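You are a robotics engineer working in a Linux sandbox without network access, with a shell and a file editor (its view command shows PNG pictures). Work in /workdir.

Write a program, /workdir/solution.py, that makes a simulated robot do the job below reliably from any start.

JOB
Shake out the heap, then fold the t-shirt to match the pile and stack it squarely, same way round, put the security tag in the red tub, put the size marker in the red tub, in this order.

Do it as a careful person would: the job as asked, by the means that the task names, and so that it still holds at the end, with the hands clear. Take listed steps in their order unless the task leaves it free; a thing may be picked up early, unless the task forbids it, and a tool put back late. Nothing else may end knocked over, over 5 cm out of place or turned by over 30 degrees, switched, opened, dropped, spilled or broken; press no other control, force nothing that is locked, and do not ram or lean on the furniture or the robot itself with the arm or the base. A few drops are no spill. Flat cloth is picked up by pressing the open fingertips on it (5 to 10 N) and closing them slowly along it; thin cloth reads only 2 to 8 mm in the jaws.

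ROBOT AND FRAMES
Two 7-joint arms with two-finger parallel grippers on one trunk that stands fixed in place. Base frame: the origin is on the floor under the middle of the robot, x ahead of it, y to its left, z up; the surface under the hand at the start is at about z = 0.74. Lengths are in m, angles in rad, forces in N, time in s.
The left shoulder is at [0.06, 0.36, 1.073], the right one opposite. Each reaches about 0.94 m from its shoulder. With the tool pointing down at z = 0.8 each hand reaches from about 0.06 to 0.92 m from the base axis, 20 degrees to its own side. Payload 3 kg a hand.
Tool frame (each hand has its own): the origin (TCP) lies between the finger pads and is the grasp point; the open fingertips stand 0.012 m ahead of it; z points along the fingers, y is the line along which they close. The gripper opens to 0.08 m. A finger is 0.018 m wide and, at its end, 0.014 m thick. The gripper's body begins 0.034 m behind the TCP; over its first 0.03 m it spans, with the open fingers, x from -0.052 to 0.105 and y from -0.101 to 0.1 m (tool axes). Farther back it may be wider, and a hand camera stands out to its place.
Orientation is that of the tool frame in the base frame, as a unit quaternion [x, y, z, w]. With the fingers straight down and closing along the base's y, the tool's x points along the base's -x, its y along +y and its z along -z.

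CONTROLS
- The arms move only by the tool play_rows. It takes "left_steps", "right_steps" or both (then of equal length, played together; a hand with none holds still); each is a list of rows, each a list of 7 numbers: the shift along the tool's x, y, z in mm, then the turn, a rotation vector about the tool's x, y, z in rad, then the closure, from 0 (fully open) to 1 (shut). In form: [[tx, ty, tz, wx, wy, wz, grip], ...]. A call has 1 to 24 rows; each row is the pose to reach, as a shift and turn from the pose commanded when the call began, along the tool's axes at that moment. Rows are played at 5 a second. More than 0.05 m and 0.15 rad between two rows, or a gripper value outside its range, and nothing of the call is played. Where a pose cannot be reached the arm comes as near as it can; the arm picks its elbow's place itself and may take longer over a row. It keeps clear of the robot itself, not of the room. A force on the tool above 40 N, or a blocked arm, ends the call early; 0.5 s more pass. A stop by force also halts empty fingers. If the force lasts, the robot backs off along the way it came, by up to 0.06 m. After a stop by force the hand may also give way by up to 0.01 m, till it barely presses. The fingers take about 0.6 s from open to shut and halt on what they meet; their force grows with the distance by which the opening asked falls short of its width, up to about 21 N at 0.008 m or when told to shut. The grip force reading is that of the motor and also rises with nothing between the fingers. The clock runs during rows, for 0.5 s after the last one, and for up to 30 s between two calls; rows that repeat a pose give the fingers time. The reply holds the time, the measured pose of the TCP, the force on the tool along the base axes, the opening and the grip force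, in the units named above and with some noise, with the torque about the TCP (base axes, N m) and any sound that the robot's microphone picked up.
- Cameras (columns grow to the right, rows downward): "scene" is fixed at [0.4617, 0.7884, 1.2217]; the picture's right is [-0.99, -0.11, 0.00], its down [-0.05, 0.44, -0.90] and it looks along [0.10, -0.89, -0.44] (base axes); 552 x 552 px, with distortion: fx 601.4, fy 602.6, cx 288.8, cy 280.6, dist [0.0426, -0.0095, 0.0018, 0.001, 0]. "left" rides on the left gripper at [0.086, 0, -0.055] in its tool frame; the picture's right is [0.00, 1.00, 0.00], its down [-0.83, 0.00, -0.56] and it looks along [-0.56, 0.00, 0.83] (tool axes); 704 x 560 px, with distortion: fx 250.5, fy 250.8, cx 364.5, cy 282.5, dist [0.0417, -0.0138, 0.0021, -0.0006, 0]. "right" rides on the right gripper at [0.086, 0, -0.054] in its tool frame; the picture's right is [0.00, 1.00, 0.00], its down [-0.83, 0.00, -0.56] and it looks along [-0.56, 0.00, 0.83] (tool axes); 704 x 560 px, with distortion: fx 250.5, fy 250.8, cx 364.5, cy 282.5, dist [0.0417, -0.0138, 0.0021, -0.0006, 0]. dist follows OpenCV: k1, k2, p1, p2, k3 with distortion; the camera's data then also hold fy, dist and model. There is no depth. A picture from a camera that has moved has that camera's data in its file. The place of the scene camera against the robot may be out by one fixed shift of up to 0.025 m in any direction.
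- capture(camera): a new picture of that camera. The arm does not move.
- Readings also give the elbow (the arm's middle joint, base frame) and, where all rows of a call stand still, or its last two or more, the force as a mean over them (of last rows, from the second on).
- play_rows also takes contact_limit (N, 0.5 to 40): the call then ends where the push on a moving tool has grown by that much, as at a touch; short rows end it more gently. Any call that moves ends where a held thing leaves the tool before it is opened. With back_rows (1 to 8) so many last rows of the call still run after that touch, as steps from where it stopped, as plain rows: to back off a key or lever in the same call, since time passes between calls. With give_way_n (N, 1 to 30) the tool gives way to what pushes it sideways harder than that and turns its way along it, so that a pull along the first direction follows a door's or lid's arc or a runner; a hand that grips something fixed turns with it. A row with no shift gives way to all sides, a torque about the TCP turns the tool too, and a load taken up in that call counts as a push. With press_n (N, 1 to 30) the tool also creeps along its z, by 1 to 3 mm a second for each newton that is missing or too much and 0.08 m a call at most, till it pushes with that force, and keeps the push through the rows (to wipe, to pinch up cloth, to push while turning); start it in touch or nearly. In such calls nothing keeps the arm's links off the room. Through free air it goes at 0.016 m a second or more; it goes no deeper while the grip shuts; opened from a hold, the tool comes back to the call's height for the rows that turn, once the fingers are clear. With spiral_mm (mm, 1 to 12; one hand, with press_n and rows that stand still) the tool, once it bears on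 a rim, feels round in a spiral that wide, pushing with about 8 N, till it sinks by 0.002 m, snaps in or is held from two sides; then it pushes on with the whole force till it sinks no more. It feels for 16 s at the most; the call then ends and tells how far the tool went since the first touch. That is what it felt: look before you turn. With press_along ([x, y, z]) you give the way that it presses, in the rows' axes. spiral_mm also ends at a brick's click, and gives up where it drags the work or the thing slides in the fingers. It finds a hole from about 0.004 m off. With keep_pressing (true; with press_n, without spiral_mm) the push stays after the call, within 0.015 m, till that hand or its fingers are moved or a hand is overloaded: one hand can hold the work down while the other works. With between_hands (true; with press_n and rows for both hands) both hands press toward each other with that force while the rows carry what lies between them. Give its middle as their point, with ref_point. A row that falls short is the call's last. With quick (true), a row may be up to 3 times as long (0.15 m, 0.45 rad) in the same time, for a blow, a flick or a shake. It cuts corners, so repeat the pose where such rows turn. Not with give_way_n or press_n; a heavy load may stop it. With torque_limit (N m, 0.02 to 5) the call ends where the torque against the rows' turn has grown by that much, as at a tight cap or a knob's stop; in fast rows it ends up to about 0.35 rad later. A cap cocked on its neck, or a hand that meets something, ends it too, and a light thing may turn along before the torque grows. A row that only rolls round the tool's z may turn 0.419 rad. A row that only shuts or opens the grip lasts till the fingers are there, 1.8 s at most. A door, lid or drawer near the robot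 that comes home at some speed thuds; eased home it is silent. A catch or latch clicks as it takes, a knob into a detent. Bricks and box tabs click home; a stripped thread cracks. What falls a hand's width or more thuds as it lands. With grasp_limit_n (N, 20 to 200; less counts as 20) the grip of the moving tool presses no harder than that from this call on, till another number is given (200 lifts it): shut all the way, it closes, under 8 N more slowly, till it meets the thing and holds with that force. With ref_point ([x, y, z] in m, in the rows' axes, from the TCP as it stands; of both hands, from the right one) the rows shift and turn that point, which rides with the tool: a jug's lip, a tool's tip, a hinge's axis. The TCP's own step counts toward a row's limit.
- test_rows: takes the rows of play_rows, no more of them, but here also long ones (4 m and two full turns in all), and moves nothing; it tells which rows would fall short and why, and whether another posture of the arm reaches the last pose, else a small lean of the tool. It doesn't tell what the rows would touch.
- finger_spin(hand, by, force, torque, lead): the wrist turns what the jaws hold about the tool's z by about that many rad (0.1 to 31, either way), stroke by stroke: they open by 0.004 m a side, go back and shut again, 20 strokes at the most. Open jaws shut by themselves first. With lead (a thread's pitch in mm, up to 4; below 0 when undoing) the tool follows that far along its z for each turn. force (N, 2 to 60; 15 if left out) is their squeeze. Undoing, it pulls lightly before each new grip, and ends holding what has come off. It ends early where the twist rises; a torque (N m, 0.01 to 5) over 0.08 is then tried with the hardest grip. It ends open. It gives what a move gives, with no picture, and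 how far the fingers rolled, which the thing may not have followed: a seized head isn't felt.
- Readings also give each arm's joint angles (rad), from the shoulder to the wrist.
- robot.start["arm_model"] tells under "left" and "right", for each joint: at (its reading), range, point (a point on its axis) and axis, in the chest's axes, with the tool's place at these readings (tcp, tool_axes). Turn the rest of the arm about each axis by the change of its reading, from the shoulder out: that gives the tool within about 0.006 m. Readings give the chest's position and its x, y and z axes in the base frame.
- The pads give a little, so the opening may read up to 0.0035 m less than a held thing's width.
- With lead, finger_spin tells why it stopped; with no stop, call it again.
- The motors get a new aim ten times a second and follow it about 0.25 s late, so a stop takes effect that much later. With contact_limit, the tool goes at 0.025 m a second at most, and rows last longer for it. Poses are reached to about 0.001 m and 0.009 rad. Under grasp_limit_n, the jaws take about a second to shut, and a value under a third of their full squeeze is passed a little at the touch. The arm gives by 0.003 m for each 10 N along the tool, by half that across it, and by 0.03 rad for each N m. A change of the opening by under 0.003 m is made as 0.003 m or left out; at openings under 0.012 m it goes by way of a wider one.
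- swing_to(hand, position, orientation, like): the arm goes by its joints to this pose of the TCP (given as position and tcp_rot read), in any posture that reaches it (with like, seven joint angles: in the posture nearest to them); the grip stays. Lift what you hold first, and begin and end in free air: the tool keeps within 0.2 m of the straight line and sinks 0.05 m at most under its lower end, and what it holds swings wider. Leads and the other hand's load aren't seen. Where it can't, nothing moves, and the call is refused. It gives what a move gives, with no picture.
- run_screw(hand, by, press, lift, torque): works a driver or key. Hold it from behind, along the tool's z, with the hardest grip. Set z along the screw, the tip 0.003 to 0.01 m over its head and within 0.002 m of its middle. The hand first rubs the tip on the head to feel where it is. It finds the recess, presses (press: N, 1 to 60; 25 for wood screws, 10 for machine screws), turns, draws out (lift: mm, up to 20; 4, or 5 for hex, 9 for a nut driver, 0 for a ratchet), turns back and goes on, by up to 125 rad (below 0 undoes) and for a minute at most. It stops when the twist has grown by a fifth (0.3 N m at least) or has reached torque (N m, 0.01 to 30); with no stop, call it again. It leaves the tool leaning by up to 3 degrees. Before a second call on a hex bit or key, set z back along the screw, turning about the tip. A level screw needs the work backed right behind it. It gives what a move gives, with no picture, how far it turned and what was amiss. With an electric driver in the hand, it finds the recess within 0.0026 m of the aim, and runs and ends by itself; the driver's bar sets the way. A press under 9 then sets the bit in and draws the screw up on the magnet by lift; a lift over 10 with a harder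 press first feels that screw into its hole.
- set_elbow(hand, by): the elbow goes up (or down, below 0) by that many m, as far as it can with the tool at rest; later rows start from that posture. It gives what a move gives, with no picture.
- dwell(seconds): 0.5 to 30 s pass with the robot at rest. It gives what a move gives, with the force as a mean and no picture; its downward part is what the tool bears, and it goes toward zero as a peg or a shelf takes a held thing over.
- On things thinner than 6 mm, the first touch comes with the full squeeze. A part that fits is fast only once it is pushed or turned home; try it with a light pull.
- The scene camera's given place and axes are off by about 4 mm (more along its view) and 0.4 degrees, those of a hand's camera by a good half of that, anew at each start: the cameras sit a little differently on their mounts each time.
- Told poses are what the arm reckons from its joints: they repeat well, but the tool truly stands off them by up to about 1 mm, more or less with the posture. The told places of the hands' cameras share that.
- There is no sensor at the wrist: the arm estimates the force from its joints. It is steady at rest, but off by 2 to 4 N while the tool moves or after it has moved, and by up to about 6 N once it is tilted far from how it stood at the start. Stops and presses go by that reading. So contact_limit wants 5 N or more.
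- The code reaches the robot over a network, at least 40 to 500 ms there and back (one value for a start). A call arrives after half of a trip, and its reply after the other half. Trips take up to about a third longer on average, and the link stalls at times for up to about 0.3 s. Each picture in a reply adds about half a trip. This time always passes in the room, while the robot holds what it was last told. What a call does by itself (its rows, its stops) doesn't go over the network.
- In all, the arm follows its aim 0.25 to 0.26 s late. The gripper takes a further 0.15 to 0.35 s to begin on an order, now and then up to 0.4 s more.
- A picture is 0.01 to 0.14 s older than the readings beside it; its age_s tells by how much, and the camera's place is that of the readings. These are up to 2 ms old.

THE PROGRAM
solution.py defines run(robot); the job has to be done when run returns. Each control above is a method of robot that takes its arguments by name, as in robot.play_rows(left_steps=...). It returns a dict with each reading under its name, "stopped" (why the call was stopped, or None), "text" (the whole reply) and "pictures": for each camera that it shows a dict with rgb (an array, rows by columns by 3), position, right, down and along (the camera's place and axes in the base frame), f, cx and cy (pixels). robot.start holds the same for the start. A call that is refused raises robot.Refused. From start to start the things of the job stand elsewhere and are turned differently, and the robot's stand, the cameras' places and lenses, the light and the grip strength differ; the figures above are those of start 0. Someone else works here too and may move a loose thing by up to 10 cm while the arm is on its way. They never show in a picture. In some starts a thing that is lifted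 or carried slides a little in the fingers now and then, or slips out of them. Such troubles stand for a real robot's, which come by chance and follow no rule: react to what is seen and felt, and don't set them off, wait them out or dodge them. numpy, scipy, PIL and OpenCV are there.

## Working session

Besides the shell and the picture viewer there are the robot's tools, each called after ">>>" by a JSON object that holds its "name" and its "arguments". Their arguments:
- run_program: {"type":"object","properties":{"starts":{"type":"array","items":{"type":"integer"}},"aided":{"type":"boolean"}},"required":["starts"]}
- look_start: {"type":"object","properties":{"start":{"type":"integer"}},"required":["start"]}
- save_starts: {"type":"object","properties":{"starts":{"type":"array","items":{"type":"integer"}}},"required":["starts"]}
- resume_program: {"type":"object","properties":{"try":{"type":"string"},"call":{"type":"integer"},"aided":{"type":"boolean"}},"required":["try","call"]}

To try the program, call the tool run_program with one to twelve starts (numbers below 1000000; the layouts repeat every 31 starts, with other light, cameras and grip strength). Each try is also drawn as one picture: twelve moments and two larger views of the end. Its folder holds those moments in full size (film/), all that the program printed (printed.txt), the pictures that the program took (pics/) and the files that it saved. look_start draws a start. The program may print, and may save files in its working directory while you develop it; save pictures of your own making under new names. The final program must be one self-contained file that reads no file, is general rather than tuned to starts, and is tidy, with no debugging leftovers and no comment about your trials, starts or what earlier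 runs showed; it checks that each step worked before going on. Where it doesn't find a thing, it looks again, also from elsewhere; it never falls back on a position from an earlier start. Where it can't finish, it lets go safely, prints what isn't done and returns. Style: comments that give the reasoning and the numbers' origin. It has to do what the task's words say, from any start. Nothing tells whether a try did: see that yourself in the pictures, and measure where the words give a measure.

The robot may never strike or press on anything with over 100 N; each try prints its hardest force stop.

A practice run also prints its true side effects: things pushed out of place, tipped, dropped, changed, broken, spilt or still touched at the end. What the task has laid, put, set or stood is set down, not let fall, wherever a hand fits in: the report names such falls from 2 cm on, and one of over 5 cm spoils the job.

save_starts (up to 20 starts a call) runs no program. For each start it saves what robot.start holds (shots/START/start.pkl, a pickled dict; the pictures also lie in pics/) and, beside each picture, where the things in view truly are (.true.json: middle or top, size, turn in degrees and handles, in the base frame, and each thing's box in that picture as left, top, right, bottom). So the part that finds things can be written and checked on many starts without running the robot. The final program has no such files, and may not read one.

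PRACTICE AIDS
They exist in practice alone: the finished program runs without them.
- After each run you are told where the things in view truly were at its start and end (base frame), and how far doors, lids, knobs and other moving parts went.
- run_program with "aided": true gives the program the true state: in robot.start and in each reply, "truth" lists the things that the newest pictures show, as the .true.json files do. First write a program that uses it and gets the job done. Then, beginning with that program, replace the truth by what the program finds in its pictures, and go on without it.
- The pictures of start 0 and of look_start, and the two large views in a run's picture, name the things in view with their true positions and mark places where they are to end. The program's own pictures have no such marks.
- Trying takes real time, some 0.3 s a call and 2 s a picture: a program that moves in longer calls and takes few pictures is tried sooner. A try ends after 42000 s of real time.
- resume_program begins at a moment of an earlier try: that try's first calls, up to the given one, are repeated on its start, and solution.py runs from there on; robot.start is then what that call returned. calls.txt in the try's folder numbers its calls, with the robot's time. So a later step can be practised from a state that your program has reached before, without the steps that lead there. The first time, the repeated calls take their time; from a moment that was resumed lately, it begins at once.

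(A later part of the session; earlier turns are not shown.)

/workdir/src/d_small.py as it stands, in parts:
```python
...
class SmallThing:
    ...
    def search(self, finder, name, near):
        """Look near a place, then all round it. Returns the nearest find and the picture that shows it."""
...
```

>>> {"name": "run_program", "arguments": {"starts": [62,44], "aided": true}}

```text
start 62: the program ran to its end; ended at 151 s after 102 calls; force stops 0; side effects: none; picture: runs/053_start62/film.png
truly, at the start (base frame, m): blue t-shirt middle [0.651, 0.367, 0.77], its own corners (two of the hem, then the upper outer ends) [[0.722, 0.375, 0.742], [0.667, 0.369, 0.741], [0.615, 0.469, 0.741], [0.711, 0.292, 0.741]], the middle of its top edge [0.564, 0.394, 0.744], 20% lying open; security tag middle [0.487, -0.125, 0.749], turned 162.0 degrees; red tub top [0.598, -0.12, 0.743], turned -91.0 degrees; size marker middle [0.468, -0.172, 0.75], turned -82.0 degrees; rim block pack middle [0.545, -0.499, 0.802], turned -85.0 degrees; folded blue t-shirt middle [0.577, 0.088, 0.771], turned -82.0 degrees; lint sheet pack middle [0.615, -0.499, 0.807], turned -86.0 degrees; folded blue t-shirt middle [0.589, 0.098, 0.75], turned -84.0 degrees; lint sheet pack middle [0.545, -0.582, 0.807], turned -86.0 degrees; red tub middle [0.598, -0.12, 0.762], turned -91.0 degrees; rim block pack middle [0.615, -0.582, 0.802], turned -94.0 degrees; display hook middle [0.735, -0.44, 0.807], turned -90.0 degrees; display hook middle [0.735, -0.5, 0.807], turned -90.0 degrees
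truly, at the end (base frame, m): blue t-shirt middle [0.651, 0.367, 0.77], its own corners (two of the hem, then the upper outer ends) [[0.722, 0.375, 0.742], [0.667, 0.369, 0.741], [0.615, 0.469, 0.741], [0.711, 0.292, 0.741]], the middle of its top edge [0.564, 0.394, 0.744], 20% lying open; security tag middle [0.574, -0.131, 0.753], turned -90.0 degrees; red tub top [0.598, -0.12, 0.743], turned -91.0 degrees; size marker middle [0.617, -0.125, 0.754], turned 88.0 degrees; rim block pack middle [0.545, -0.499, 0.802], turned -85.0 degrees; red tub middle [0.598, -0.12, 0.762], turned -91.0 degrees; lint sheet pack middle [0.615, -0.499, 0.807], turned -86.0 degrees; lint sheet pack middle [0.545, -0.582, 0.807], turned -86.0 degrees; rim block pack middle [0.615, -0.582, 0.802], turned -94.0 degrees; display hook middle [0.735, -0.44, 0.807], turned -90.0 degrees

start 44: the program ran to its end; ended at 26 s after 15 calls; force stops 0; side effects: none; picture: runs/053_start44/film.png
truly, at the start (base frame, m): blue t-shirt middle [0.669, 0.293, 0.77], its own corners (two of the hem, then the upper outer ends) [[0.598, 0.285, 0.742], [0.653, 0.291, 0.741], [0.705, 0.191, 0.741], [0.609, 0.368, 0.741]], the middle of its top edge [0.755, 0.266, 0.744], 20% lying open; security tag middle [0.596, -0.206, 0.749], turned -172.0 degrees; red tub top [0.626, -0.321, 0.743], turned 93.0 degrees; size marker middle [0.482, -0.253, 0.75], turned -22.0 degrees; red tub middle [0.626, -0.321, 0.762], turned 93.0 degrees; folded blue t-shirt middle [0.583, -0.065, 0.771], turned -84.0 degrees; rim block pack middle [0.545, -0.599, 0.802], turned -85.0 degrees; folded blue t-shirt middle [0.594, -0.057, 0.75], turned -87.0 degrees; lint sheet pack middle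 [0.615, -0.599, 0.807], turned -86.0 degrees; lint sheet pack middle [0.545, -0.682, 0.807], turned -85.0 degrees; display hook middle [0.735, -0.54, 0.807], turned -90.0 degrees; rim block pack middle [0.615, -0.682, 0.802], turned -94.0 degrees
truly, at the end (base frame, m): blue t-shirt middle [0.669, 0.293, 0.77], its own corners (two of the hem, then the upper outer ends) [[0.598, 0.285, 0.742], [0.653, 0.291, 0.741], [0.705, 0.191, 0.741], [0.609, 0.368, 0.741]], the middle of its top edge [0.755, 0.266, 0.744], 20% lying open; security tag middle [0.596, -0.206, 0.749], turned -172.0 degrees; red tub top [0.626, -0.321, 0.743], turned 93.0 degrees; size marker middle [0.482, -0.253, 0.75], turned -22.0 degrees
EXC   self.play(tracks, **({"quick": True} if quick else {}))
    ~~~~~~~~~^^^^^^^^^^^^^^^^^^^^^^^^^^^^^^^^^^^^^^^^^^^^^^
  File "solution.py", line 261, in play
    raise Mishap(f"the {hand} hand fell short")
<run_path>.Mishap: the left hand fell short
```

```bash
cd /workdir; grep -hv "picture\|own_corners" runs/053_*/log.txt | cut -c1-130
```

```text
[   4.6s c5 r5] pile [ 0.579 -0.061] 0.106 0.213 0.177 ([0.583, -0.065], np.float64(0.105))
[   7.4s c7 r7] edge 0.41800000000000004
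[   7.4s c7 r7] y 0.443 0.07 0.2
[  13.0s c9 r11] refused left
[  20.3s c11 r15] STOP stopped in row 2 (left hand): the arm was blocked (arm near the robot's body); the commanded pose is now th
[  20.3s c11 r15] FAIL take stopped in row 2 (left hand): the arm was blocked (arm near the robot's body); the commanded pose is n
[  22.6s c12 r17] FAIL flaw the left hand fell short
[  23.6s c13 r17] FAIL collar the left hand fell short
[  26.4s c14 r19] Traceback (most recent call last):
  File "solution.py", line 1600, in run
    try: _run(_Spy(robot))
         ~~~~^^^^^^^^^^^^^
  File "solution.py", line 1536, in run
                                                                                                                        ~~~~~~~~~~
    self.arms.move(left=rise + [(position, reaching("left", position, tool(0, -0.25)), OPEN, 0.1)])
    ~~~~~~~~~~~~~~^^^^^^^^^^^^^^^^^^^^^^^^^^^^^^^^^^^^^^^^^^^^^^^^^^^^^^^^^^^^^^^^^^^^^^^^^^^^^^^^^
  File "solution.py", line 289, in move
    self.play(tracks, **({"quick": True} if quick else {}))
    ~~~~~~~~~^^^^^^^^^^^^^^^^^^^^^^^^^^^^^^^^^^^^^^^^^^^^^^
  File "solution.py", line 261, in play
    raise Mishap(f"the {hand} hand fell short")
<run_path>.Mishap: the left hand fell short

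[   2.4s c3 r2] pile [0.575 0.088] 0.13 0.213 0.177 ([0.577, 0.088], np.float64(0.14))
[   3.9s c5 r4] edge 0.42300000000000004
[   3.9s c5 r4] y 0.463 -0.07 0.2
[  21.5s c13 r17] packet gaps 0.0 0.0
[  24.7s c15 r19] again left 0.0
[  28.1s c17 r21] again right 0.0
[  28.1s c17 r21] ok take None
[  49.6s c27 r35] ok drape None
[  58.0s c29 r40] ok collar None
[  61.4s c33 r43] seam 0.099 [0.001 0.003]
[  63.2s c35 r45] ok flaw the shirt is not on the pile
[  66.0s c39 r49] seam 0.098 [0.001 0.004]
[  66.0s c40 r49] ok flaw None
[  67.4s c42 r51] seam 0.113 [ 0.001 -0.002]
[  67.4s c42 r51] ok collar True
[  75.0s c50 r58] pick security tag [ 0.485 -0.13 ] ([0.487, -0.125, 0.749], 162.0) yaw -0.35 slant 0.0 0 0.035
[  79.7s c52 r61] STOP stopped in row 7 (right hand): the force on the tool changed by as much as was asked; the commanded pose no
[  79.7s c52 r61] MISHAP the hand met something above the security tag
[  84.7s c58 r67] pick security tag [ 0.485 -0.129] ([0.487, -0.125, 0.749], 162.0) yaw 2.8 slant 0.0 0 0.036
[  90.2s c60 r70] STOP stopped in row 7 (right hand): the force on the tool changed by as much as was asked; the commanded pose no
[  90.2s c60 r70] MISHAP the hand met something above the security tag
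[  95.9s c66 r76] pick security tag [ 0.485 -0.13 ] ([0.487, -0.125, 0.749], 162.0) yaw -0.07 slant 0.25 0.2 0.044
[ 104.1s c69 r81] gap 0.0117
[ 106.7s c71 r85] place [ 0.576 -0.124  0.767] tub [ 0.596 -0.124] 0.128 0.11 ([0.598, -0.12, 0.762], -91.0) 1.57
[ 117.3s c79 r96] ok tag None
[ 121.0s c85 r100] pick size marker [ 0.467 -0.176] ([0.469, -0.171, 0.75], -82.0) yaw 3.14 slant 0.0 0 0.043
[ 129.3s c88 r106] gap 0.0195
[ 133.1s c90 r111] place [ 0.616 -0.125  0.763] tub [ 0.596 -0.125] 0.128 0.11 ([0.598, -0.12, 0.762], -91.0) 0.0
[ 143.8s c98 r123] ok marker None
[ 151.4s c102 r127] ok withdraw None
```

```bash
cd /workdir; cut -c1-420 runs/053_start44/moves.txt | sed -n 5,20p; echo; cut -c1-330 runs/053_start62/moves.txt | grep -v "^   " | sed -n 4,9p; grep -l "refused" runs/0[345]*/log.txt; grep -c . /dev/null; grep -h "refused" runs/0[345]*/log.txt | wc -l;  grep -h "packet gaps" runs/04[3-9]*/log.txt | wc -l; ls dev
```

```text
8 9.4 {'quick': True} | l n4 [0.5494, 0.6001, 1.051] gap 0.08 F [0.1, -0.4, -0.4] q [-0.106, 0.016, -0.353, 2.107, 0.01, 1.023, -1.267]
9 13.0 {'hand': 'right'} | r n0 [0.3682, 0.3333, 0.8604] gap 0.08 F [-0.2, -3.1, 0.7] q [1.908, 1.045, -0.897, 1.658, -0.953, 0.204, 0.705]
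10 19.1 {'hand': 'left'} | l n0 [0.3882, 0.5431, 0.8801] gap 0.08 F [0.2, 1.6, 2.7] q [-2.539, 1.101, 1.18, 2.958, -0.468, 0.002, -2.754]
11 20.3 {} | l n6 [0.3827, 0.5384, 0.8734] gap 0.08 F [2.1, 1.3, 3.7] q [-2.539, 1.1, 1.145, 2.971, -0.489, -0.009, -2.766] | r n6 [0.3656, 0.3401, 0.8566] gap 0.08 F [-0.5, -0.3, 0.6] q [1.894, 1.056, -0.878, 1.63, -0.942, 0.218, 0.695]
      ['stops so far: 1', "stopped in row 2 (left hand): the arm was blocked (arm near the robot's body); the commanded pose is now the measured one"]
12 22.6 {'quick': True} | l n8 [0.4146, 0.4701, 0.896] gap 0.08 F [1.6, 1.7, 2.9] q [-2.201, 1.269, 1.566, 3.032, 0.782, -0.574, -3.297]
      ['left hand out of reach, approached as far as the arm can: row 1 (row 1: joint 4, 6 at its end (1 is at the shoulder); short by 0.007 m and 0.017 rad)', 'stops so far: 1']
13 23.6 {'quick': True} | l n7 [0.4165, 0.4681, 0.8971] gap 0.08 F [1.0, 1.5, 2.2] q [-2.192, 1.255, 1.564, 3.035, 0.756, -0.572, -3.264]
      ['left hand out of reach, approached as far as the arm can: row 1 (row 1: joint 4, 6 at its end (1 is at the shoulder); short by 0.083 m and 0.244 rad)', 'stops so far: 1']
14 26.4 {'quick': True} | l n7 [0.4825, 0.5443, 0.9979] gap 0.08 F [-0.1, 0.1, 2.2] q [-1.894, 0.485, 1.716, 2.274, 2.316, -0.571, -3.644]
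      ['left hand out of reach, approached as far as the arm can: row 3 (row 3: joint 6, 7 at its end (1 is at the shoulder); short by 0.008 m and 0.035 rad)', 'stops so far: 1']

6 6.1 {'quick': True} | l n3 [0.5522, 0.597, 1.0504] gap 0.0801 F [0.5, 0.7, -0.4] q [-0.14, 0.019, -0.309, 2.101, 0.0, 1.025, -1.251]
7 9.5 {'hand': 'right'} | r n0 [0.3727, 0.3526, 0.8601] gap 0.0801 F [1.9, -0.4, -2.7] q [1.843, 1.056, -0.834, 1.567, -0.939, 0.257, 0.654]
8 15.0 {'hand': 'left'} | l n0 [0.3734, 0.5732, 0.8598] gap 0.0801 F [0.4, -1.0, 1.6] q [-2.606, 1.19, 1.086, 2.868, -0.688, 0.136, -2.677]
9 16.8 {} | l n6 [0.3735, 0.538, 0.7638] gap 0.0801 F [-0.5, -1.2, 1.3] q [-2.335, 1.279, 0.752, 2.794, -0.698, -0.105, -2.871] | r n6 [0.3738, 0.3897, 0.7644] gap 0.0801 F [0.8, -0.6, -1.4] q [1.705, 1.319, -0.731, 1.237, -0.85, 0.342, 0.653]
11 19.8 {} | l n11 [0.4395, 0.5389, 0.7987] gap 0.0801 F [1.6, -0.1, 1.5] q [-2.115, 1.232, 0.885, 2.744, -0.613, -0.223, -2.7] | r n11 [0.4384, 0.3874, 0.798] gap 0.0801 F [1.5, -0.5, -0.4] q [1.574, 1.29, -0.709, 1.176, -0.845, 0.297, 0.545]
13 21.5 {} | l n1 [0.4395, 0.5385, 0.7994] gap 0.0 F [1.1, -1.2, -0.8] q [-2.115, 1.232, 0.885, 2.745, -0.614, -0.223, -2.698] | r n1 [0.4389, 0.3876, 0.7982] gap 0.0 F [0.6, 0.4, -1.7] q [1.573, 1.292, -0.709, 1.173, -0.843, 0.298, 0.545]
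runs/030_start0/log.txt
runs/037_start27/log.txt
runs/043_start13/log.txt
runs/045_start75/log.txt
runs/046_start159/log.txt
runs/047_start13/log.txt
runs/053_start44/log.txt
0
9
61
a.png
afterlay.py
b.png
b_vision_028.py
b_vision_041.py
base0.py
brief.py
c_job_024.py
c_job_028.py
c_job_032.py
c_job_034.py
c_job_036.py
c_job_039.py
c_job_040.py
c_job_041.py
c_job_042.py
c_job_044.py
c_job_046.py
c_job_hub.py
collar.py
core.py
dry.py
e1.py
e2.py
e3.py
e4.py
e5.py
e6.py
e7.py
ends.py
f1.py
fin.py
fin2.py
fin3.py
fin4.py
fin5.py
final_052.py
first.py
g1.py
half.py
handshape.py
hooks.py
key.py
kin.py
land.py
lay.py
lays.py
lays2.py
left0.png
left1.png
lib7.py
mid.py
mk.sh
neckpos.py
o.png
o1.png
o2.png
old_sol.py
out.png
out2.png
pilemove.py
q1.py
q2.py
q3.py
r1.py
r2.py
r3.py
right0.png
right1.png
room.py
room2.py
scene0.png
scene1.png
seq.py
sheet.py
show.py
sizes.py
skew.py
src_046
src_048
src_052
t_edge.py
t_edge2.py
t_face.py
t_fit.py
t_hem.py
t_ik.py
t_ik2.py
t_pileneck.py
t_second.py
t_small0.py
t_small1.py
t_strip.py
t_tag.py
t_vis.py
t_wide.py
tops.py
tp.py
tubs.py
unf.py
v.py
wides.py
zoom.py
```

```bash
cd /workdir; python3 - <<'E'
import glob,re,numpy as np
R=[]
for f in sorted(glob.glob('runs/04[3-8]*/moves.txt')+glob.glob('runs/053*/moves.txt')):
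    L=[l for l in open(f) if not l.startswith(' ')]
    for i,l in enumerate(L):
        m=re.search(r"'hand': 'left'} \| l n0 (\[.*?\]).* q (\[.*?\])",l)
        if m and eval(m[2])[0]<-1.5:
            p,q=eval(m[1]),eval(m[2]); r=re.search(r"r n0 (\[.*?\]).* q (\[.*?\])",L[i-1]); q0=re.search(r"q (\[.*?\])",L[i-2])[1]
            nx=[re.findall(r"q (\[.*?\])",k) for k in L[i+1:i+3]]
            R.append((round(eval(r[1])[1]+0.11,3),f[5:-10],np.round(p,2).tolist(),np.round(q,1).tolist(),q[3],[[round(eval(a)[3],2) for a in k] for k in nx],'REF'*('refused' in open(f[:-9]+'log.txt').read())))
for r in sorted(R):
    if r[-1] or r[0]<0.449 or r[0]>0.466 or r[4]>2.9: print(*r)
print(len(R),np.percentile([r[0] for r in R],(5,25,50,75,95)))
E
```

```text
0.44 045_start54 [0.42, 0.55, 0.86] [-2.3, 1.1, 1.1, 2.9, -0.4, -0.1, -2.8] 2.866 [[2.78, 1.23], [2.72, 1.11]] 
0.443 053_start44 [0.39, 0.54, 0.88] [-2.5, 1.1, 1.2, 3.0, -0.5, 0.0, -2.8] 2.958 [[2.97, 1.63], [3.03]] REF
0.444 043_start13 [0.41, 0.58, 0.86] [-2.4, 1.2, 1.1, 2.8, -0.4, 0.0, -2.8] 2.813 [[2.64, 1.31], [2.57, 1.24]] REF
0.444 045_start75 [0.39, 0.54, 0.88] [-2.5, 1.1, 1.2, 3.0, -0.3, -0.0, -2.9] 2.957 [[2.87, 1.31], [2.82, 1.23]] REF
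0.444 047_start23 [0.42, 0.55, 0.86] [-2.3, 1.1, 1.1, 2.8, -0.5, -0.1, -2.7] 2.841 [[2.75, 1.25], [2.67, 1.13]] 
0.445 047_start13 [0.41, 0.58, 0.86] [-2.4, 1.2, 1.2, 2.8, -0.4, 0.0, -2.9] 2.815 [[2.86, 1.35], [2.81, 1.29]] REF
0.447 046_start158 [0.37, 0.56, 0.86] [-2.6, 1.2, 1.1, 2.9, -0.7, 0.1, -2.7] 2.908 [[2.88, 1.29], [2.82, 1.22]] 
0.448 048_start189 [0.37, 0.56, 0.86] [-2.6, 1.2, 1.1, 2.9, -0.7, 0.1, -2.7] 2.915 [[2.86, 1.3], [2.82, 1.24]] 
0.449 046_start150 [0.37, 0.56, 0.86] [-2.6, 1.2, 1.1, 2.9, -0.7, 0.1, -2.7] 2.911 [[2.73, 1.28], [2.72, 1.21]] 
0.449 048_start185 [0.37, 0.56, 0.86] [-2.6, 1.2, 1.1, 2.9, -0.7, 0.1, -2.7] 2.902 [[2.73, 1.27], [2.71, 1.2]] 
0.449 048_start190 [0.38, 0.56, 0.86] [-2.6, 1.2, 1.1, 2.9, -0.7, 0.1, -2.7] 2.902 [[2.74, 1.28], [2.71, 1.21]] 
0.45 043_start27 [0.37, 0.56, 0.86] [-2.6, 1.2, 1.1, 2.9, -0.7, 0.1, -2.7] 2.908 [[2.87, 1.29], [2.81, 1.21]] 
0.45 044_start128 [0.37, 0.56, 0.86] [-2.6, 1.2, 1.1, 2.9, -0.7, 0.1, -2.7] 2.909 [[2.87, 1.28], [2.81, 1.21]] 
0.45 044_start137 [0.37, 0.56, 0.86] [-2.6, 1.2, 1.1, 2.9, -0.7, 0.1, -2.7] 2.901 [[2.73, 1.27], [2.71, 1.2]] 
0.45 044_start142 [0.37, 0.56, 0.86] [-2.6, 1.2, 1.1, 2.9, -0.7, 0.1, -2.7] 2.906 [[2.73, 1.28], [2.71, 1.2]] 
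0.45 046_start149 [0.37, 0.56, 0.86] [-2.6, 1.2, 1.1, 2.9, -0.7, 0.1, -2.7] 2.906 [[2.73, 1.28], [2.71, 1.2]] 
0.451 045_start27 [0.37, 0.56, 0.86] [-2.6, 1.2, 1.1, 2.9, -0.7, 0.1, -2.7] 2.902 [[2.72, 1.27], [2.7, 1.2]] 
0.451 046_start168 [0.37, 0.56, 0.86] [-2.6, 1.2, 1.1, 2.9, -0.7, 0.1, -2.7] 2.901 [[2.74, 1.26], [2.71, 1.2]] 
0.452 047_start14 [0.37, 0.56, 0.86] [-2.6, 1.2, 1.1, 2.9, -0.7, 0.1, -2.7] 2.909 [[2.72, 1.28], [2.7, 1.19]] 
0.452 048_start181 [0.37, 0.56, 0.86] [-2.6, 1.2, 1.1, 2.9, -0.7, 0.1, -2.7] 2.901 [[2.73, 1.27], [2.7, 1.21]] 
0.453 046_start150 [0.37, 0.56, 0.86] [-2.6, 1.2, 1.1, 2.9, -0.7, 0.1, -2.7] 2.906 [[2.73, 1.26], [2.72, 1.2]] 
0.454 044_start135 [0.37, 0.56, 0.86] [-2.6, 1.2, 1.1, 2.9, -0.6, 0.1, -2.7] 2.901 [[2.73, 1.26], [2.71, 1.17]] 
0.454 044_start136 [0.37, 0.56, 0.86] [-2.6, 1.2, 1.1, 2.9, -0.7, 0.1, -2.7] 2.901 [[2.73, 1.25], [2.7, 1.18]] 
0.454 044_start143 [0.37, 0.56, 0.86] [-2.6, 1.2, 1.1, 2.9, -0.7, 0.1, -2.7] 2.902 [[2.73, 1.26], [2.71, 1.18]] 
0.454 046_start156 [0.37, 0.56, 0.86] [-2.6, 1.2, 1.1, 2.9, -0.6, 0.1, -2.7] 2.906 [[2.73, 1.25], [2.71, 1.18]] 
0.454 046_start159 [0.37, 0.56, 0.86] [-2.6, 1.2, 1.1, 2.9, -0.7, 0.1, -2.7] 2.896 [[2.73, 1.25], [2.71, 1.18]] REF
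0.454 048_start199 [0.37, 0.56, 0.86] [-2.6, 1.2, 1.1, 2.9, -0.7, 0.1, -2.7] 2.901 [[2.73, 1.26], [2.71, 1.19]] 
0.458 046_start159 [0.37, 0.57, 0.86] [-2.6, 1.2, 1.1, 2.9, -0.7, 0.1, -2.7] 2.882 [[2.73, 1.23], [2.71, 1.14]] REF
0.468 045_start13 [0.37, 0.58, 0.86] [-2.6, 1.2, 1.1, 2.9, -0.6, 0.2, -2.7] 2.873 [[2.74, 1.18], [2.69, 1.1]] 
0.468 047_start27 [0.37, 0.58, 0.86] [-2.6, 1.2, 1.1, 2.9, -0.6, 0.1, -2.8] 2.873 [[2.74, 1.17], [2.69, 1.09]] 
0.469 045_start14 [0.37, 0.58, 0.86] [-2.6, 1.2, 1.1, 2.9, -0.6, 0.2, -2.7] 2.871 [[2.74, 1.17], [2.69, 1.09]] 
0.475 043_start23 [0.42, 0.58, 0.86] [-2.4, 1.2, 1.1, 2.8, -0.4, 0.0, -2.8] 2.78 [[2.72, 0.98], [2.65, 0.8]] 
63 [0.444  0.4505 0.454  0.459  0.4677]
```

```bash
cd /workdir && cat final.sh mk.sh && wc -l src/*.py && cat src/d_small.py
```

```text
#!/bin/bash
# final build: one self-contained file without the #dev lines
cd /workdir; cat src/a_base.py src/b_vision.py src/c_job.py src/d_small.py | grep -v '#dev$' > solution.py
python3 -c "import solution"; awk 'length>120{print FILENAME": "FNR" too long"}' solution.py; grep -n "DRY\|ANYFACE\|SMALL\b\|T_[a-z]\|[^.]log(" solution.py; wc -l solution.py
python3 - <<'P'
import ast,builtins
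t=ast.parse(open('/workdir/solution.py').read())
store={n.id for n in ast.walk(t) if isinstance(n,ast.Name) and not isinstance(n.ctx,ast.Load)}|{n.name for n in ast.walk(t) if isinstance(n,(ast.FunctionDef,ast.ClassDef,ast.ExceptHandler))}|{n.arg for n in ast.walk(t) if isinstance(n,ast.arg)}|{(a.asname or a.name) for n in ast.walk(t) if isinstance(n,(ast.Import,ast.ImportFrom)) for a in n.names}
load={n.id for n in ast.walk(t) if isinstance(n,ast.Name) and isinstance(n.ctx,ast.Load)}
attr={n.attr for n in ast.walk(t) if isinstance(n,ast.Attribute) and isinstance(n.ctx,ast.Load)}
print('undefined',load-store-set(dir(builtins))); print('unused',{s for s in store-load-attr if s}-{'_','run','__init__'})
P
#!/bin/bash
# mk.sh [extra files] : development build
cd /workdir; (cat src/a_base.py src/b_vision.py src/c_job.py; [ -f src/d_small.py ] && cat src/d_small.py; echo; echo "DRY=False; ATTEMPTS=${ATTEMPTS:-2}; CAP=${CAP:-9999}; HARD=${HARD:-9999}; SMALL=${SMALL:-True}; ANYFACE=${ANYFACE:-False}; VARS=dict(${VARS:-[]})"; cat /dev/null "$@" src/z_dev.py) > solution.py; python3 -c "import solution"
  298 src/a_base.py
  279 src/b_vision.py
  775 src/c_job.py
  171 src/d_small.py
   13 src/dry.py
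    3 src/dry2.py
   40 src/x.py
   63 src/z_dev.py
 1642 total


# ---------------------------------------------------------------- step 4: the small things


class SmallThing:
    """The tag or the marker on its way into the tub. All three lie right of the pile, so the right hand does it."""

    EMPTY = 0.006  # the thinnest part of either thing reads 0.011 in the jaws

    def __init__(self, table, name, finder):
        self.table, self.arms = table, table.arms
        self.name, self.finder = name, finder
        self.grasps = []  # position, rotation and closure for each time that the hand came down round the thing

    def picture_over(self, xy, height):
        yaw = 0.8  # the middle of the last joint's range; leant back, the camera sees more below it
        position, here = at(xy + 0.07 * heading(yaw), TABLE_Z + height), self.arms.position("right")
        rise = [(at(here, 0.9),)] if here[2] < 0.89 else []
        self.arms.move(right=rise + [(position, reaching("right", position, tool(yaw, -0.2)), None, 0.08), (None,)])
        return self.arms.look("right")

    def search(self, finder, name, near):
        """Look near a place, then all round it. Returns the nearest find and the picture that shows it."""
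        for shift in ((0, 0), (-0.06, 0.05), (0.05, -0.1), (-0.06, -0.15), (0.06, 0.12)):
            picture = self.picture_over(near + shift, 0.26)
            # Farther out than 0.2 the hand's own fingers are in the picture.
            found = [box for box in finder(picture, near + shift)
                     if length(box.centre - near - shift) < 0.2 and self.table.pile.outside(box.centre) > 0]
            if found:
                return min(found, key=lambda box: length(box.centre - near)), picture
        raise Mishap(f"the {name} was not found")

    def obstacles(self, picture, near):
        """What the hand must clear, each 0.003 larger than it is seen, which is the hand camera's error."""
        things = [(self.table.pile, PILE_TOP + 0.036)]  # the stack's height at its rounded edges
        things += [(tub, TUB_RIM) for tub in find_tub(picture, near)]
        things += [(box, TABLE_Z + 0.025) for box in find_tag(picture, near) + find_marker(picture, near)]
        return [(Box(box.corners(0.003)), top) for box, top in things]

    def choose_grasp(self, thing, others):
        """The place, yaw, lean and gap for a grip that clears the other things."""
        # The tag's round knob would wedge out of the jaws. It draws the centroid its way, so grip the other way.
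        on_bar = np.clip(2.5 * (thing.centre - thing.centroid) @ thing.along, -0.008, 0.008) * (self.name == TAG)
        choices = []
        # Leaning lifts one side of the gripper over the stack or the tub; a small slant is undone by the jaws.
        leans, slants, spares = (0, 0.2, -0.2, 0.35, -0.35), (0, -0.25, 0.25), (0.022, 0.014)
        for quarter, lean, slant, spare in product(range(4), leans, slants, spares):
            yaw = bearing(thing.along) + quarter * np.pi / 2 + slant
            width, shift = (thing.long, 0) if quarter % 2 else (thing.wide, on_bar)
            gap = min(width + spare, FULL_GAP)
            spot = at(thing.centre + shift * thing.along, TABLE_Z + FINGERTIP + 0.004 + 0.005 * abs(lean))
            if right_can_turn(spot, yaw):
                # Room round the hand counts first, then a narrow, upright and straight grip that hasn't failed yet.
                room = min(clearance(hand_outline(spot, tool(yaw, lean), gap), others), 0.01)
                failures = sum(np.allclose(rot, tool(yaw, lean), atol=0.12) for _, rot, _ in self.grasps)
                score = room + 0.25 * spare - width * (0.15 + 0.5 * abs(slant)) - 0.012 * abs(lean) - 0.01 * failures
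                choices.append((score, spot, yaw, lean, gap))
        return max(choices, key=lambda choice: choice[0])[1:]

    def pick(self, thing):
        """Look from close above till the thing is seen where it was last, then grip it. Returns the hand's lean."""
        arms = self.arms
        for _ in range(3):
            picture = self.picture_over(thing.centre, 0.19)
            found = self.finder(picture, thing.centre)
            if not found:
                raise Mishap(f"the {self.name} is no longer there")
            thing, before = min(found, key=lambda box: length(box.centre - thing.centre)), thing
            if length(thing.centre - before.centre) < 0.025:
                break
        others = [(box, top) for box, top in self.obstacles(picture, thing.centre)
                  if length(box.centre - thing.centre) > 0.015]
        spot, yaw, lean, gap = self.choose_grasp(thing, others)
        log("pick", self.name, thing.centre.round(3), T_thing(self.name), "yaw", round(yaw, 2), "slant", round(wrap(4 * (yaw - bearing(thing.along))) / 4, 2), lean, round(gap, 3))  #dev
        self.grasps.append((spot, tool(yaw, lean), opening(gap)))
        arms.move(right=[(spot + 0.12 * UP, tool(yaw, lean), opening(gap), 0.08), (spot + 0.05 * UP,)])
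        if not arms.feel_to("right", spot) and arms.position("right")[2] > spot[2] + 0.004:
            raise Mishap(f"the hand met something above the {self.name}")
        arms.play({"right": [(arms.position("right"), arms.rotation("right"), SHUT)]}, grasp_limit_n=20)
        log("gap", arms.gap("right"))  #dev
        self.check_hold()
        return lean

    def check_hold(self):
        if self.arms.gap("right") < self.EMPTY:
            raise Mishap(f"the {self.name} is not in the hand")

    def set_in_tub(self, tub, lean):
        """Set the thing on the tub's floor, clear of its walls and of what lies there already."""
        arms = self.arms
        for _ in range(3):
            before = tub
            tub, picture = self.search(find_tub, "red tub", tub.centre)
            if length(tub.centre - before.centre) < 0.03:
                break
        self.check_hold()
        others = [(box, top) for box, top in self.obstacles(picture, tub.centre) if top != TUB_RIM]
        held = arms.gap("right")
        gap = held + 0.012
        reach = 0.035 if self.name == TAG and held < 0.035 else 0.014  # how far the thing juts from the jaws
        outline = np.array(list(product((-reach, 0, reach), (-held / 2, held / 2), [0.016])))
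        # The floor is 0.003 thick. A thing that was taken with a leaning hand hangs askew, and so lower.
        height = TABLE_Z + FINGERTIP + 0.011 + 0.02 * abs(lean)
        choices = []
        for along, across, quarter in product(np.linspace(-0.04, 0.04, 13), np.linspace(-0.024, 0.024, 7), range(4)):
            spot = at(tub.centre + along * tub.along + across * tub.across, height)
            yaw = bearing(tub.along) + quarter * np.pi / 2
            if right_can_turn(spot, yaw):
                load = spot + outline @ tool(yaw).T
                points = np.vstack([hand_outline(spot, tool(yaw), gap), load])
                walls = -tub.outside(points[points[:, 2] < TUB_RIM, :2]).max() - 0.003
                room = min(clearance(points, others), 0.012) + 2 * min(walls, 0.008)
                # With room enough, leave as much of the tub's far end as can be for the next thing.
                taken = ((load[:, :2] - tub.centre) @ tub.along).max()
                choices.append((room - 0.05 * taken - 0.01 * abs(across), spot, yaw))
        _, spot, yaw = max(choices, key=lambda choice: choice[0])
        log("place", np.round(spot, 3), "tub", tub.centre.round(3), round(tub.long, 3), round(tub.wide, 3), T_thing("red tub"), round(yaw, 2))  #dev
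        arms.move(right=[(spot + 0.12 * UP, tool(yaw), None, 0.06), (spot + 0.055 * UP,)])
        if not arms.feel_to("right", spot) and arms.position("right")[2] > spot[2] + 0.015:
            raise Mishap("the hand met something on its way into the tub")
        arms.move(right=[(None, None, opening(gap))])
        arms.move(right=[(spot + 0.06 * UP, None, None, 0.025), (spot + 0.14 * UP,)])

    def put_back(self):
        """Open a hand that a mishap has left shut. What it still holds is first set down where it was taken."""
        arms = self.arms
        spot, rot, grip = self.grasps[-1]
        if length(arms.position("right") - spot) > 0.02:
            arms.move(right=[(at(arms.position("right"), 0.9),), (spot + 0.14 * UP, rot), (spot + 0.05 * UP,)])
            if arms.gap("right") > self.EMPTY:
                arms.feel_to("right", spot + 0.002 * UP)
        arms.move(right=[(None, None, grip)])

    def put_in_tub(self):
        """Look, and carry the thing over, till it is seen lying within the tub's rim."""
        near = self.table.pile.centre + [-0.02, -0.22]
        trouble = Mishap(f"the {self.name} does not stay in the tub")
        for tries_left in range(5, -1, -1):
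            try:
                if self.arms.grip["right"] == SHUT:
                    self.put_back()
                thing, _ = self.search(self.finder, self.name, near)
                tub, _ = self.search(find_tub, "red tub", near)
                if tub.outside(thing.centre) < -0.005:
                    return
                if tries_left:
                    self.set_in_tub(tub, self.pick(thing))
                    near = tub.centre
            except Mishap as mishap:
                log("MISHAP", mishap)  #dev
                trouble = mishap
        raise trouble


def run(robot):
    table = Table(Arms(robot))
    steps = {"shake out, fold and stack the t-shirt": lambda: fold_and_stack(table),
             f"put the {TAG} in the red tub": SmallThing(table, TAG, find_tag).put_in_tub,
             f"put the {MARKER} in the red tub": SmallThing(table, MARKER, find_marker).put_in_tub}
    try:
        for name in list(steps):
            steps[name]()
            del steps[name]
            if not SMALL: return  #dev
    except Mishap as mishap:
        print(f"Stopped because {mishap}. Not done: {'; '.join(steps)}.")
    try:
        table.withdraw()
    except Mishap as mishap:
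        print(f"The hands could not be withdrawn: {mishap}.")
```

```bash
cd /workdir && cat src/a_base.py
```

```text
"""Shake out a t-shirt, fold it like those on the pile, stack it, then put tag and size marker in the red tub.

1. Lift the heap, shake it, and work from corner to corner till each hand holds a sleeve. Laid down so, the
   shirt shows a straight hem.
2. Take the hem by its corners and lay the shirt out flat. It has to lie on its front; if it doesn't, begin
   again from the other sleeve. Fold the hem up to the neck, then fold both sides in.
3. Slide this packet till its shoulders overhang the table, take them by their faces and drape the packet onto
   the pile. That turns it front up, with the collar at the far end like the pile's. A poor stack is done again.
4. Set the tag, then the marker, down in the tub, and see that they lie there.

Everything is found with the hand cameras, whose places are known best. Lengths are in m and angles in rad, in
the base frame; "near" and "far" are as seen from the robot.
"""
from itertools import product

import cv2
import numpy as np
from scipy.spatial.transform import Rotation

# The robot and the table, from their description.
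SHOULDER = {"left": np.array([0.06, 0.36, 1.073]), "right": np.array([0.06, -0.36, 1.073])}
SIDE = {"left": 1, "right": -1}
FINGERS_DOWN = np.diag([-1.0, 1.0, -1.0])
FULL_GAP = 0.08
FINGERTIP = 0.012  # how far the fingertips stand ahead of the TCP
OPEN, AJAR, SHUT = 0.0, 0.4, 1.0
UP = np.array([0.0, 0.0, 1.0])
TABLE_Z = 0.74

# Heights of the things. The cameras give no depth, so each thing is measured in the plane of its top.
PILE_TOP = TABLE_Z + 0.042  # two folded shirts
TUB_RIM = TABLE_Z + 0.045
TAG, MARKER = "security tag", "size marker"

# The work places are laid out for a table that begins at this x, and are moved to suit the edge that is seen.
NOMINAL_EDGE = 0.42

# The shirt, lying flat, is 0.31 wide at the hem, 0.48 from sleeve tip to sleeve tip and 0.415 from hem to neck.
BODY_HALF = 0.165  # half its width, a little generous for the loft of a fold
PILE_WIDTH = 0.185  # the pile's shirts are this wide and about 0.225 long
PACKET_HALF = 0.09  # the shirt is folded a little smaller, since it spreads when it is laid down
PACKET_LENGTH = 0.22  # and the collar adds to its length
LONGEST_HANG = 0.49  # from a sleeve tip to the opposite hem corner
HEM_HOLD = 0.296  # between two hands that hold the hem just taut
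HANGING_Z = TABLE_Z + 0.45  # two hands at this height hold it clear of the table
OVER_PILE_Z = PILE_TOP + 0.02  # the lowest that the right hand may go while it is by the pile

TOLERANCE = 0.022  # the job allows the stack 0.025, and the hand cameras measure to about 0.003
SEAM_SHOWS = 0.04  # half of the share by which a seam is darker than the cloth beside it
ATTEMPTS = 8


class Mishap(Exception):
    """A step did not work; the text says what was seen or felt."""


# ---------------------------------------------------------------- geometry


def turn(vector):
    return Rotation.from_rotvec(vector).as_matrix()


def heading(angle):
    return np.array([np.cos(angle), np.sin(angle)])


def bearing(vector):
    return np.arctan2(vector[1], vector[0])


def left_of(direction):
    return np.array([-direction[1], direction[0]])


def wrap(angle):
    return (angle + np.pi) % (2 * np.pi) - np.pi


def length(vector):
    return np.linalg.norm(vector, axis=-1)


def unit(vector):
    return vector / length(vector)


def at(xy, z):
    return np.array([xy[0], xy[1], z])


def opening(gap):
    """The closure at which the fingers stand this far apart."""
    return 1 - gap / FULL_GAP


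def tool(yaw=0.0, lean=0.0):
    """Fingers down, closing across the direction `yaw`, with their tips leant toward that direction."""
    return turn([0, 0, yaw]) @ turn([0, -lean, 0]) @ FINGERS_DOWN


def wrist_span(hand, position, rot):
    """How far the wrist must be from the shoulder for this pose; the straight arm spans 0.72.

    By the arm model the wrist lies 0.207 behind the TCP and 0.088 beside the tool's axis.
    """
    flange = position - 0.207 * rot[:, 2] - SHOULDER[hand]
    along = flange @ rot[:, 2]
    return np.hypot(length(flange - along * rot[:, 2]) - 0.088, along)


def reaching(hand, position, rot):
    """Lean the fingers away from the shoulder just so far that the elbow stays bent."""
    out = unit((position - SHOULDER[hand])[:2])
    for lean in np.arange(0, 1.01, 0.05):
        leaned = turn(lean * np.array([out[1], -out[0], 0])) @ rot
        if wrist_span(hand, position, leaned) < 0.68:
            break
    return leaned


def stretched_right(position, lean=None):
    """The right hand reaching over to the shirt, which lies on the left, near the end of its reach.

    The fingers point away from the shoulder, the more so the higher they are. The camera is on top, where it
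    can't meet the table.
    """
    if lean is None:
        lean = np.interp(position[2], [0.76, 0.8, 1.15], [0.65, 0.7, 1.15])
    return tool(bearing(position[:2] - SHOULDER["right"][:2]) + np.pi, -lean)


def splayed(hand, yaw, pitch, splay):
    """One of two hands side by side that close along the direction `yaw`, the fingers pitched toward it.

    Wrists and cameras lean outward by `splay`; only so can the two grips come as close as a folded shirt needs.
    """
    side = SIDE[hand]
    return turn([0, 0, yaw]) @ turn([0, -pitch, 0]) @ turn([-splay * side, 0, 0]) @ tool(-side * np.pi / 2)


def left_tool(yaw, *places):
    """The left hand at the table, as upright as its reach to these places allows.

    It leans only about the closing line, since both fingertips must touch for a pinch, and by 0.34 at most,
    since beyond that the camera's side of the gripper comes down on the table.
    """
    outward = np.sign(heading(yaw) @ (places[0][:2] - SHOULDER["left"][:2]))
    for lean in (0, 0.12, 0.24, 0.34):
        if max(wrist_span("left", place, tool(yaw, outward * lean)) for place in places) < 0.706:
            break
    return tool(yaw, outward * lean)


def left_yaw(xy, closing, later=0.0):
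    """Of the yaws that close along `closing`, the one that keeps the last joint nearest the middle of its range.

    That middle lies an eighth of a turn off the arm's bearing. The hand must also be able to turn on by `later`.
    """
    middle = bearing(xy - SHOULDER["left"][:2]) - 0.78
    choices = bearing(closing) - np.pi / 2 + np.pi * np.arange(-3, 4)
    return min(choices, key=lambda yaw: max(abs(yaw - middle), abs(yaw + later + 0.7)))


def right_can_turn(position, yaw):
    """Whether this yaw keeps the right arm's last joint 0.4 inside its range of 2.9 each way."""
    return abs(wrap(yaw - bearing(position - SHOULDER["right"]) - 0.78)) < 2.5


def hand_outline(position, rot, gap):
    """Points on the gripper, by the measures in the robot's description.

    Its body is a bar along the closing line. Only the camera, and a box opposite it, stand out to the sides.
    """
    body = [(side * x, y, z) for side in (-1, 1) for x, z in ((0.02, -0.034), (0.03, -0.064))
            for y in np.linspace(-0.101, 0.101, 15)]
    fittings = list(product((-0.052, 0.07, 0.105), (-0.02, 0.02), [-0.05]))
    fingers = [(x, side * (gap / 2 + thick), z) for x in (-0.01, 0, 0.01) for side in (-1, 1)
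               for thick, z in ((0, FINGERTIP), (0.014, FINGERTIP), (0.02, -0.015))]
    return position + np.array(body + fittings + fingers) @ rot.T


def clearance(points, obstacles):
    """The least room between the points and the obstacles, each given as an outline and the height of its top."""
    return min(np.maximum(box.outside(points[:, :2]), points[:, 2] - top).min() for box, top in obstacles)


# ---------------------------------------------------------------- moving


class Arms:
    """Moves the hands through poses given in the base frame, and raises Mishap where they don't get there."""

    def __init__(self, robot):
        self.robot = robot
        self.state = dict(robot.start)
        self.grip = {hand: float(np.clip(opening(self.gap(hand)), 0, 1)) for hand in SIDE}

    def position(self, hand):
        return np.array(self.state[hand + "_position"], float)

    def rotation(self, hand):
        return Rotation.from_quat(self.state[hand + "_tcp_rot"]).as_matrix()

    def gap(self, hand):
        return self.state[hand + "_finger_gap"]

    def call(self, control, **arguments):
        try:
            reply = getattr(self.robot, control)(**arguments)
        except self.robot.Refused as refusal:
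            raise Mishap(f"{control} was refused: {refusal}")
        self.state.update(reply)
        return reply

    def look(self, camera):
        return self.call("capture", camera=camera)["pictures"][camera]

    def swing(self, hand, position, rot, like):
        self.call("swing_to", hand=hand, position=list(map(float, position)),
                  orientation=list(map(float, Rotation.from_matrix(rot).as_quat())), like=like)

    def subdivided(self, poses, scale):
        """Put poses in between wherever a step is longer than a row may be: 0.05 m and 0.15 rad, times `scale`."""
        last = {hand: (self.position(hand), self.rotation(hand)) for hand in poses}
        tracks = {hand: [] for hand in poses}
        for row in zip(*poses.values()):
            spins = {h: Rotation.from_matrix(last[h][1].T @ r).as_rotvec() for h, (_, r, _) in zip(poses, row)}
            size = max(max(length(p - last[h][0]) / 0.0495, length(spins[h]) / 0.145)
                       for h, (p, _, _) in zip(poses, row))
            parts = max(1, int(np.ceil(size / scale)))
            for hand, (p, r, g) in zip(poses, row):
                p0, r0 = last[hand]
                tracks[hand] += [(p0 + (p - p0) * k / parts, r0 @ turn(spins[hand] * k / parts), g)
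                                 for k in range(1, parts + 1)]
                last[hand] = (p, r)
        return tracks

    def play(self, poses, **options):
        """Play a list of (position, rotation, closure) for each hand, a row each, in calls of 24 rows."""
        poses = self.subdivided(poses, 3 if options.get("quick") else 1)
        for first in range(0, len(next(iter(poses.values()))), 24):
            parts = {hand: track[first:first + 24] for hand, track in poses.items()}
            steps = {}
            for hand, part in parts.items():
                p0, r0 = self.position(hand), self.rotation(hand)
                steps[hand + "_steps"] = [
                    [*map(float, 1000 * r0.T @ (p - p0)),
                     *map(float, Rotation.from_matrix(r0.T @ r).as_rotvec()), float(g)] for p, r, g in part]
                self.grip[hand] = part[-1][2]
            stopped = self.call("play_rows", **steps, **options)["stopped"]
            if stopped and "contact_limit" in options:
                return
            if stopped:
                raise Mishap(stopped)
            # A pose out of reach doesn't stop a call, so compare where the hands are with where they should be.
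            for hand, part in parts.items():
                p, r, _ = part[-1]
                askew = Rotation.from_matrix(r.T @ self.rotation(hand)).magnitude()
                if "press_n" not in options and (length(p - self.position(hand)) > 0.025 or askew > 0.2):
                    raise Mishap(f"the {hand} hand fell short")

    def move(self, **routes):
        """Move one hand, or both in step, on straight lines through stops (position, rotation, closure, pace).

        What a stop leaves out, or gives as None, stays as it was. The pace is the length of a row.
        """
        now = {hand: (self.position(hand), self.rotation(hand), self.grip[hand]) for hand in routes}
        tracks = {hand: [] for hand in routes}
        quick = False
        for leg in zip(*routes.values()):
            goals, rows = {}, 1
            for hand, stop in zip(routes, leg):
                p, r, g, pace = (list(stop) + [None] * 4)[:4]
                p0, r0, g0 = now[hand]
                p = p0 if p is None else np.asarray(p, float)
                r = r0 if r is None else r
                pace = pace or 0.045
                quick |= pace > 0.048
                spin = Rotation.from_matrix(r0.T @ r).as_rotvec()
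                goals[hand] = (p, r, g0 if g is None else g, spin)
                rows = max(rows, int(np.ceil(length(p - p0) / pace)),
                           int(np.ceil(length(spin) / max(0.13, 2.9 * pace))))
            for hand, (p, r, g, spin) in goals.items():
                p0, r0, _ = now[hand]
                tracks[hand] += [(p0 + (p - p0) * k / rows, r0 @ turn(spin * k / rows), g)
                                 for k in range(1, rows + 1)]
                now[hand] = (p, r, g)
        self.play(tracks, **({"quick": True} if quick else {}))

    def feel_to(self, hand, position):
        """Go there slowly and stop at a touch; tells whether the way was free.

        10 N is safely above the 6 N by which the force reading may be off.
        """
        way = np.linspace(self.position(hand), position, 9)[1:]
        self.play({hand: [(p, self.rotation(hand), self.grip[hand]) for p in way]}, contact_limit=10)
        return not self.state["stopped"]
```

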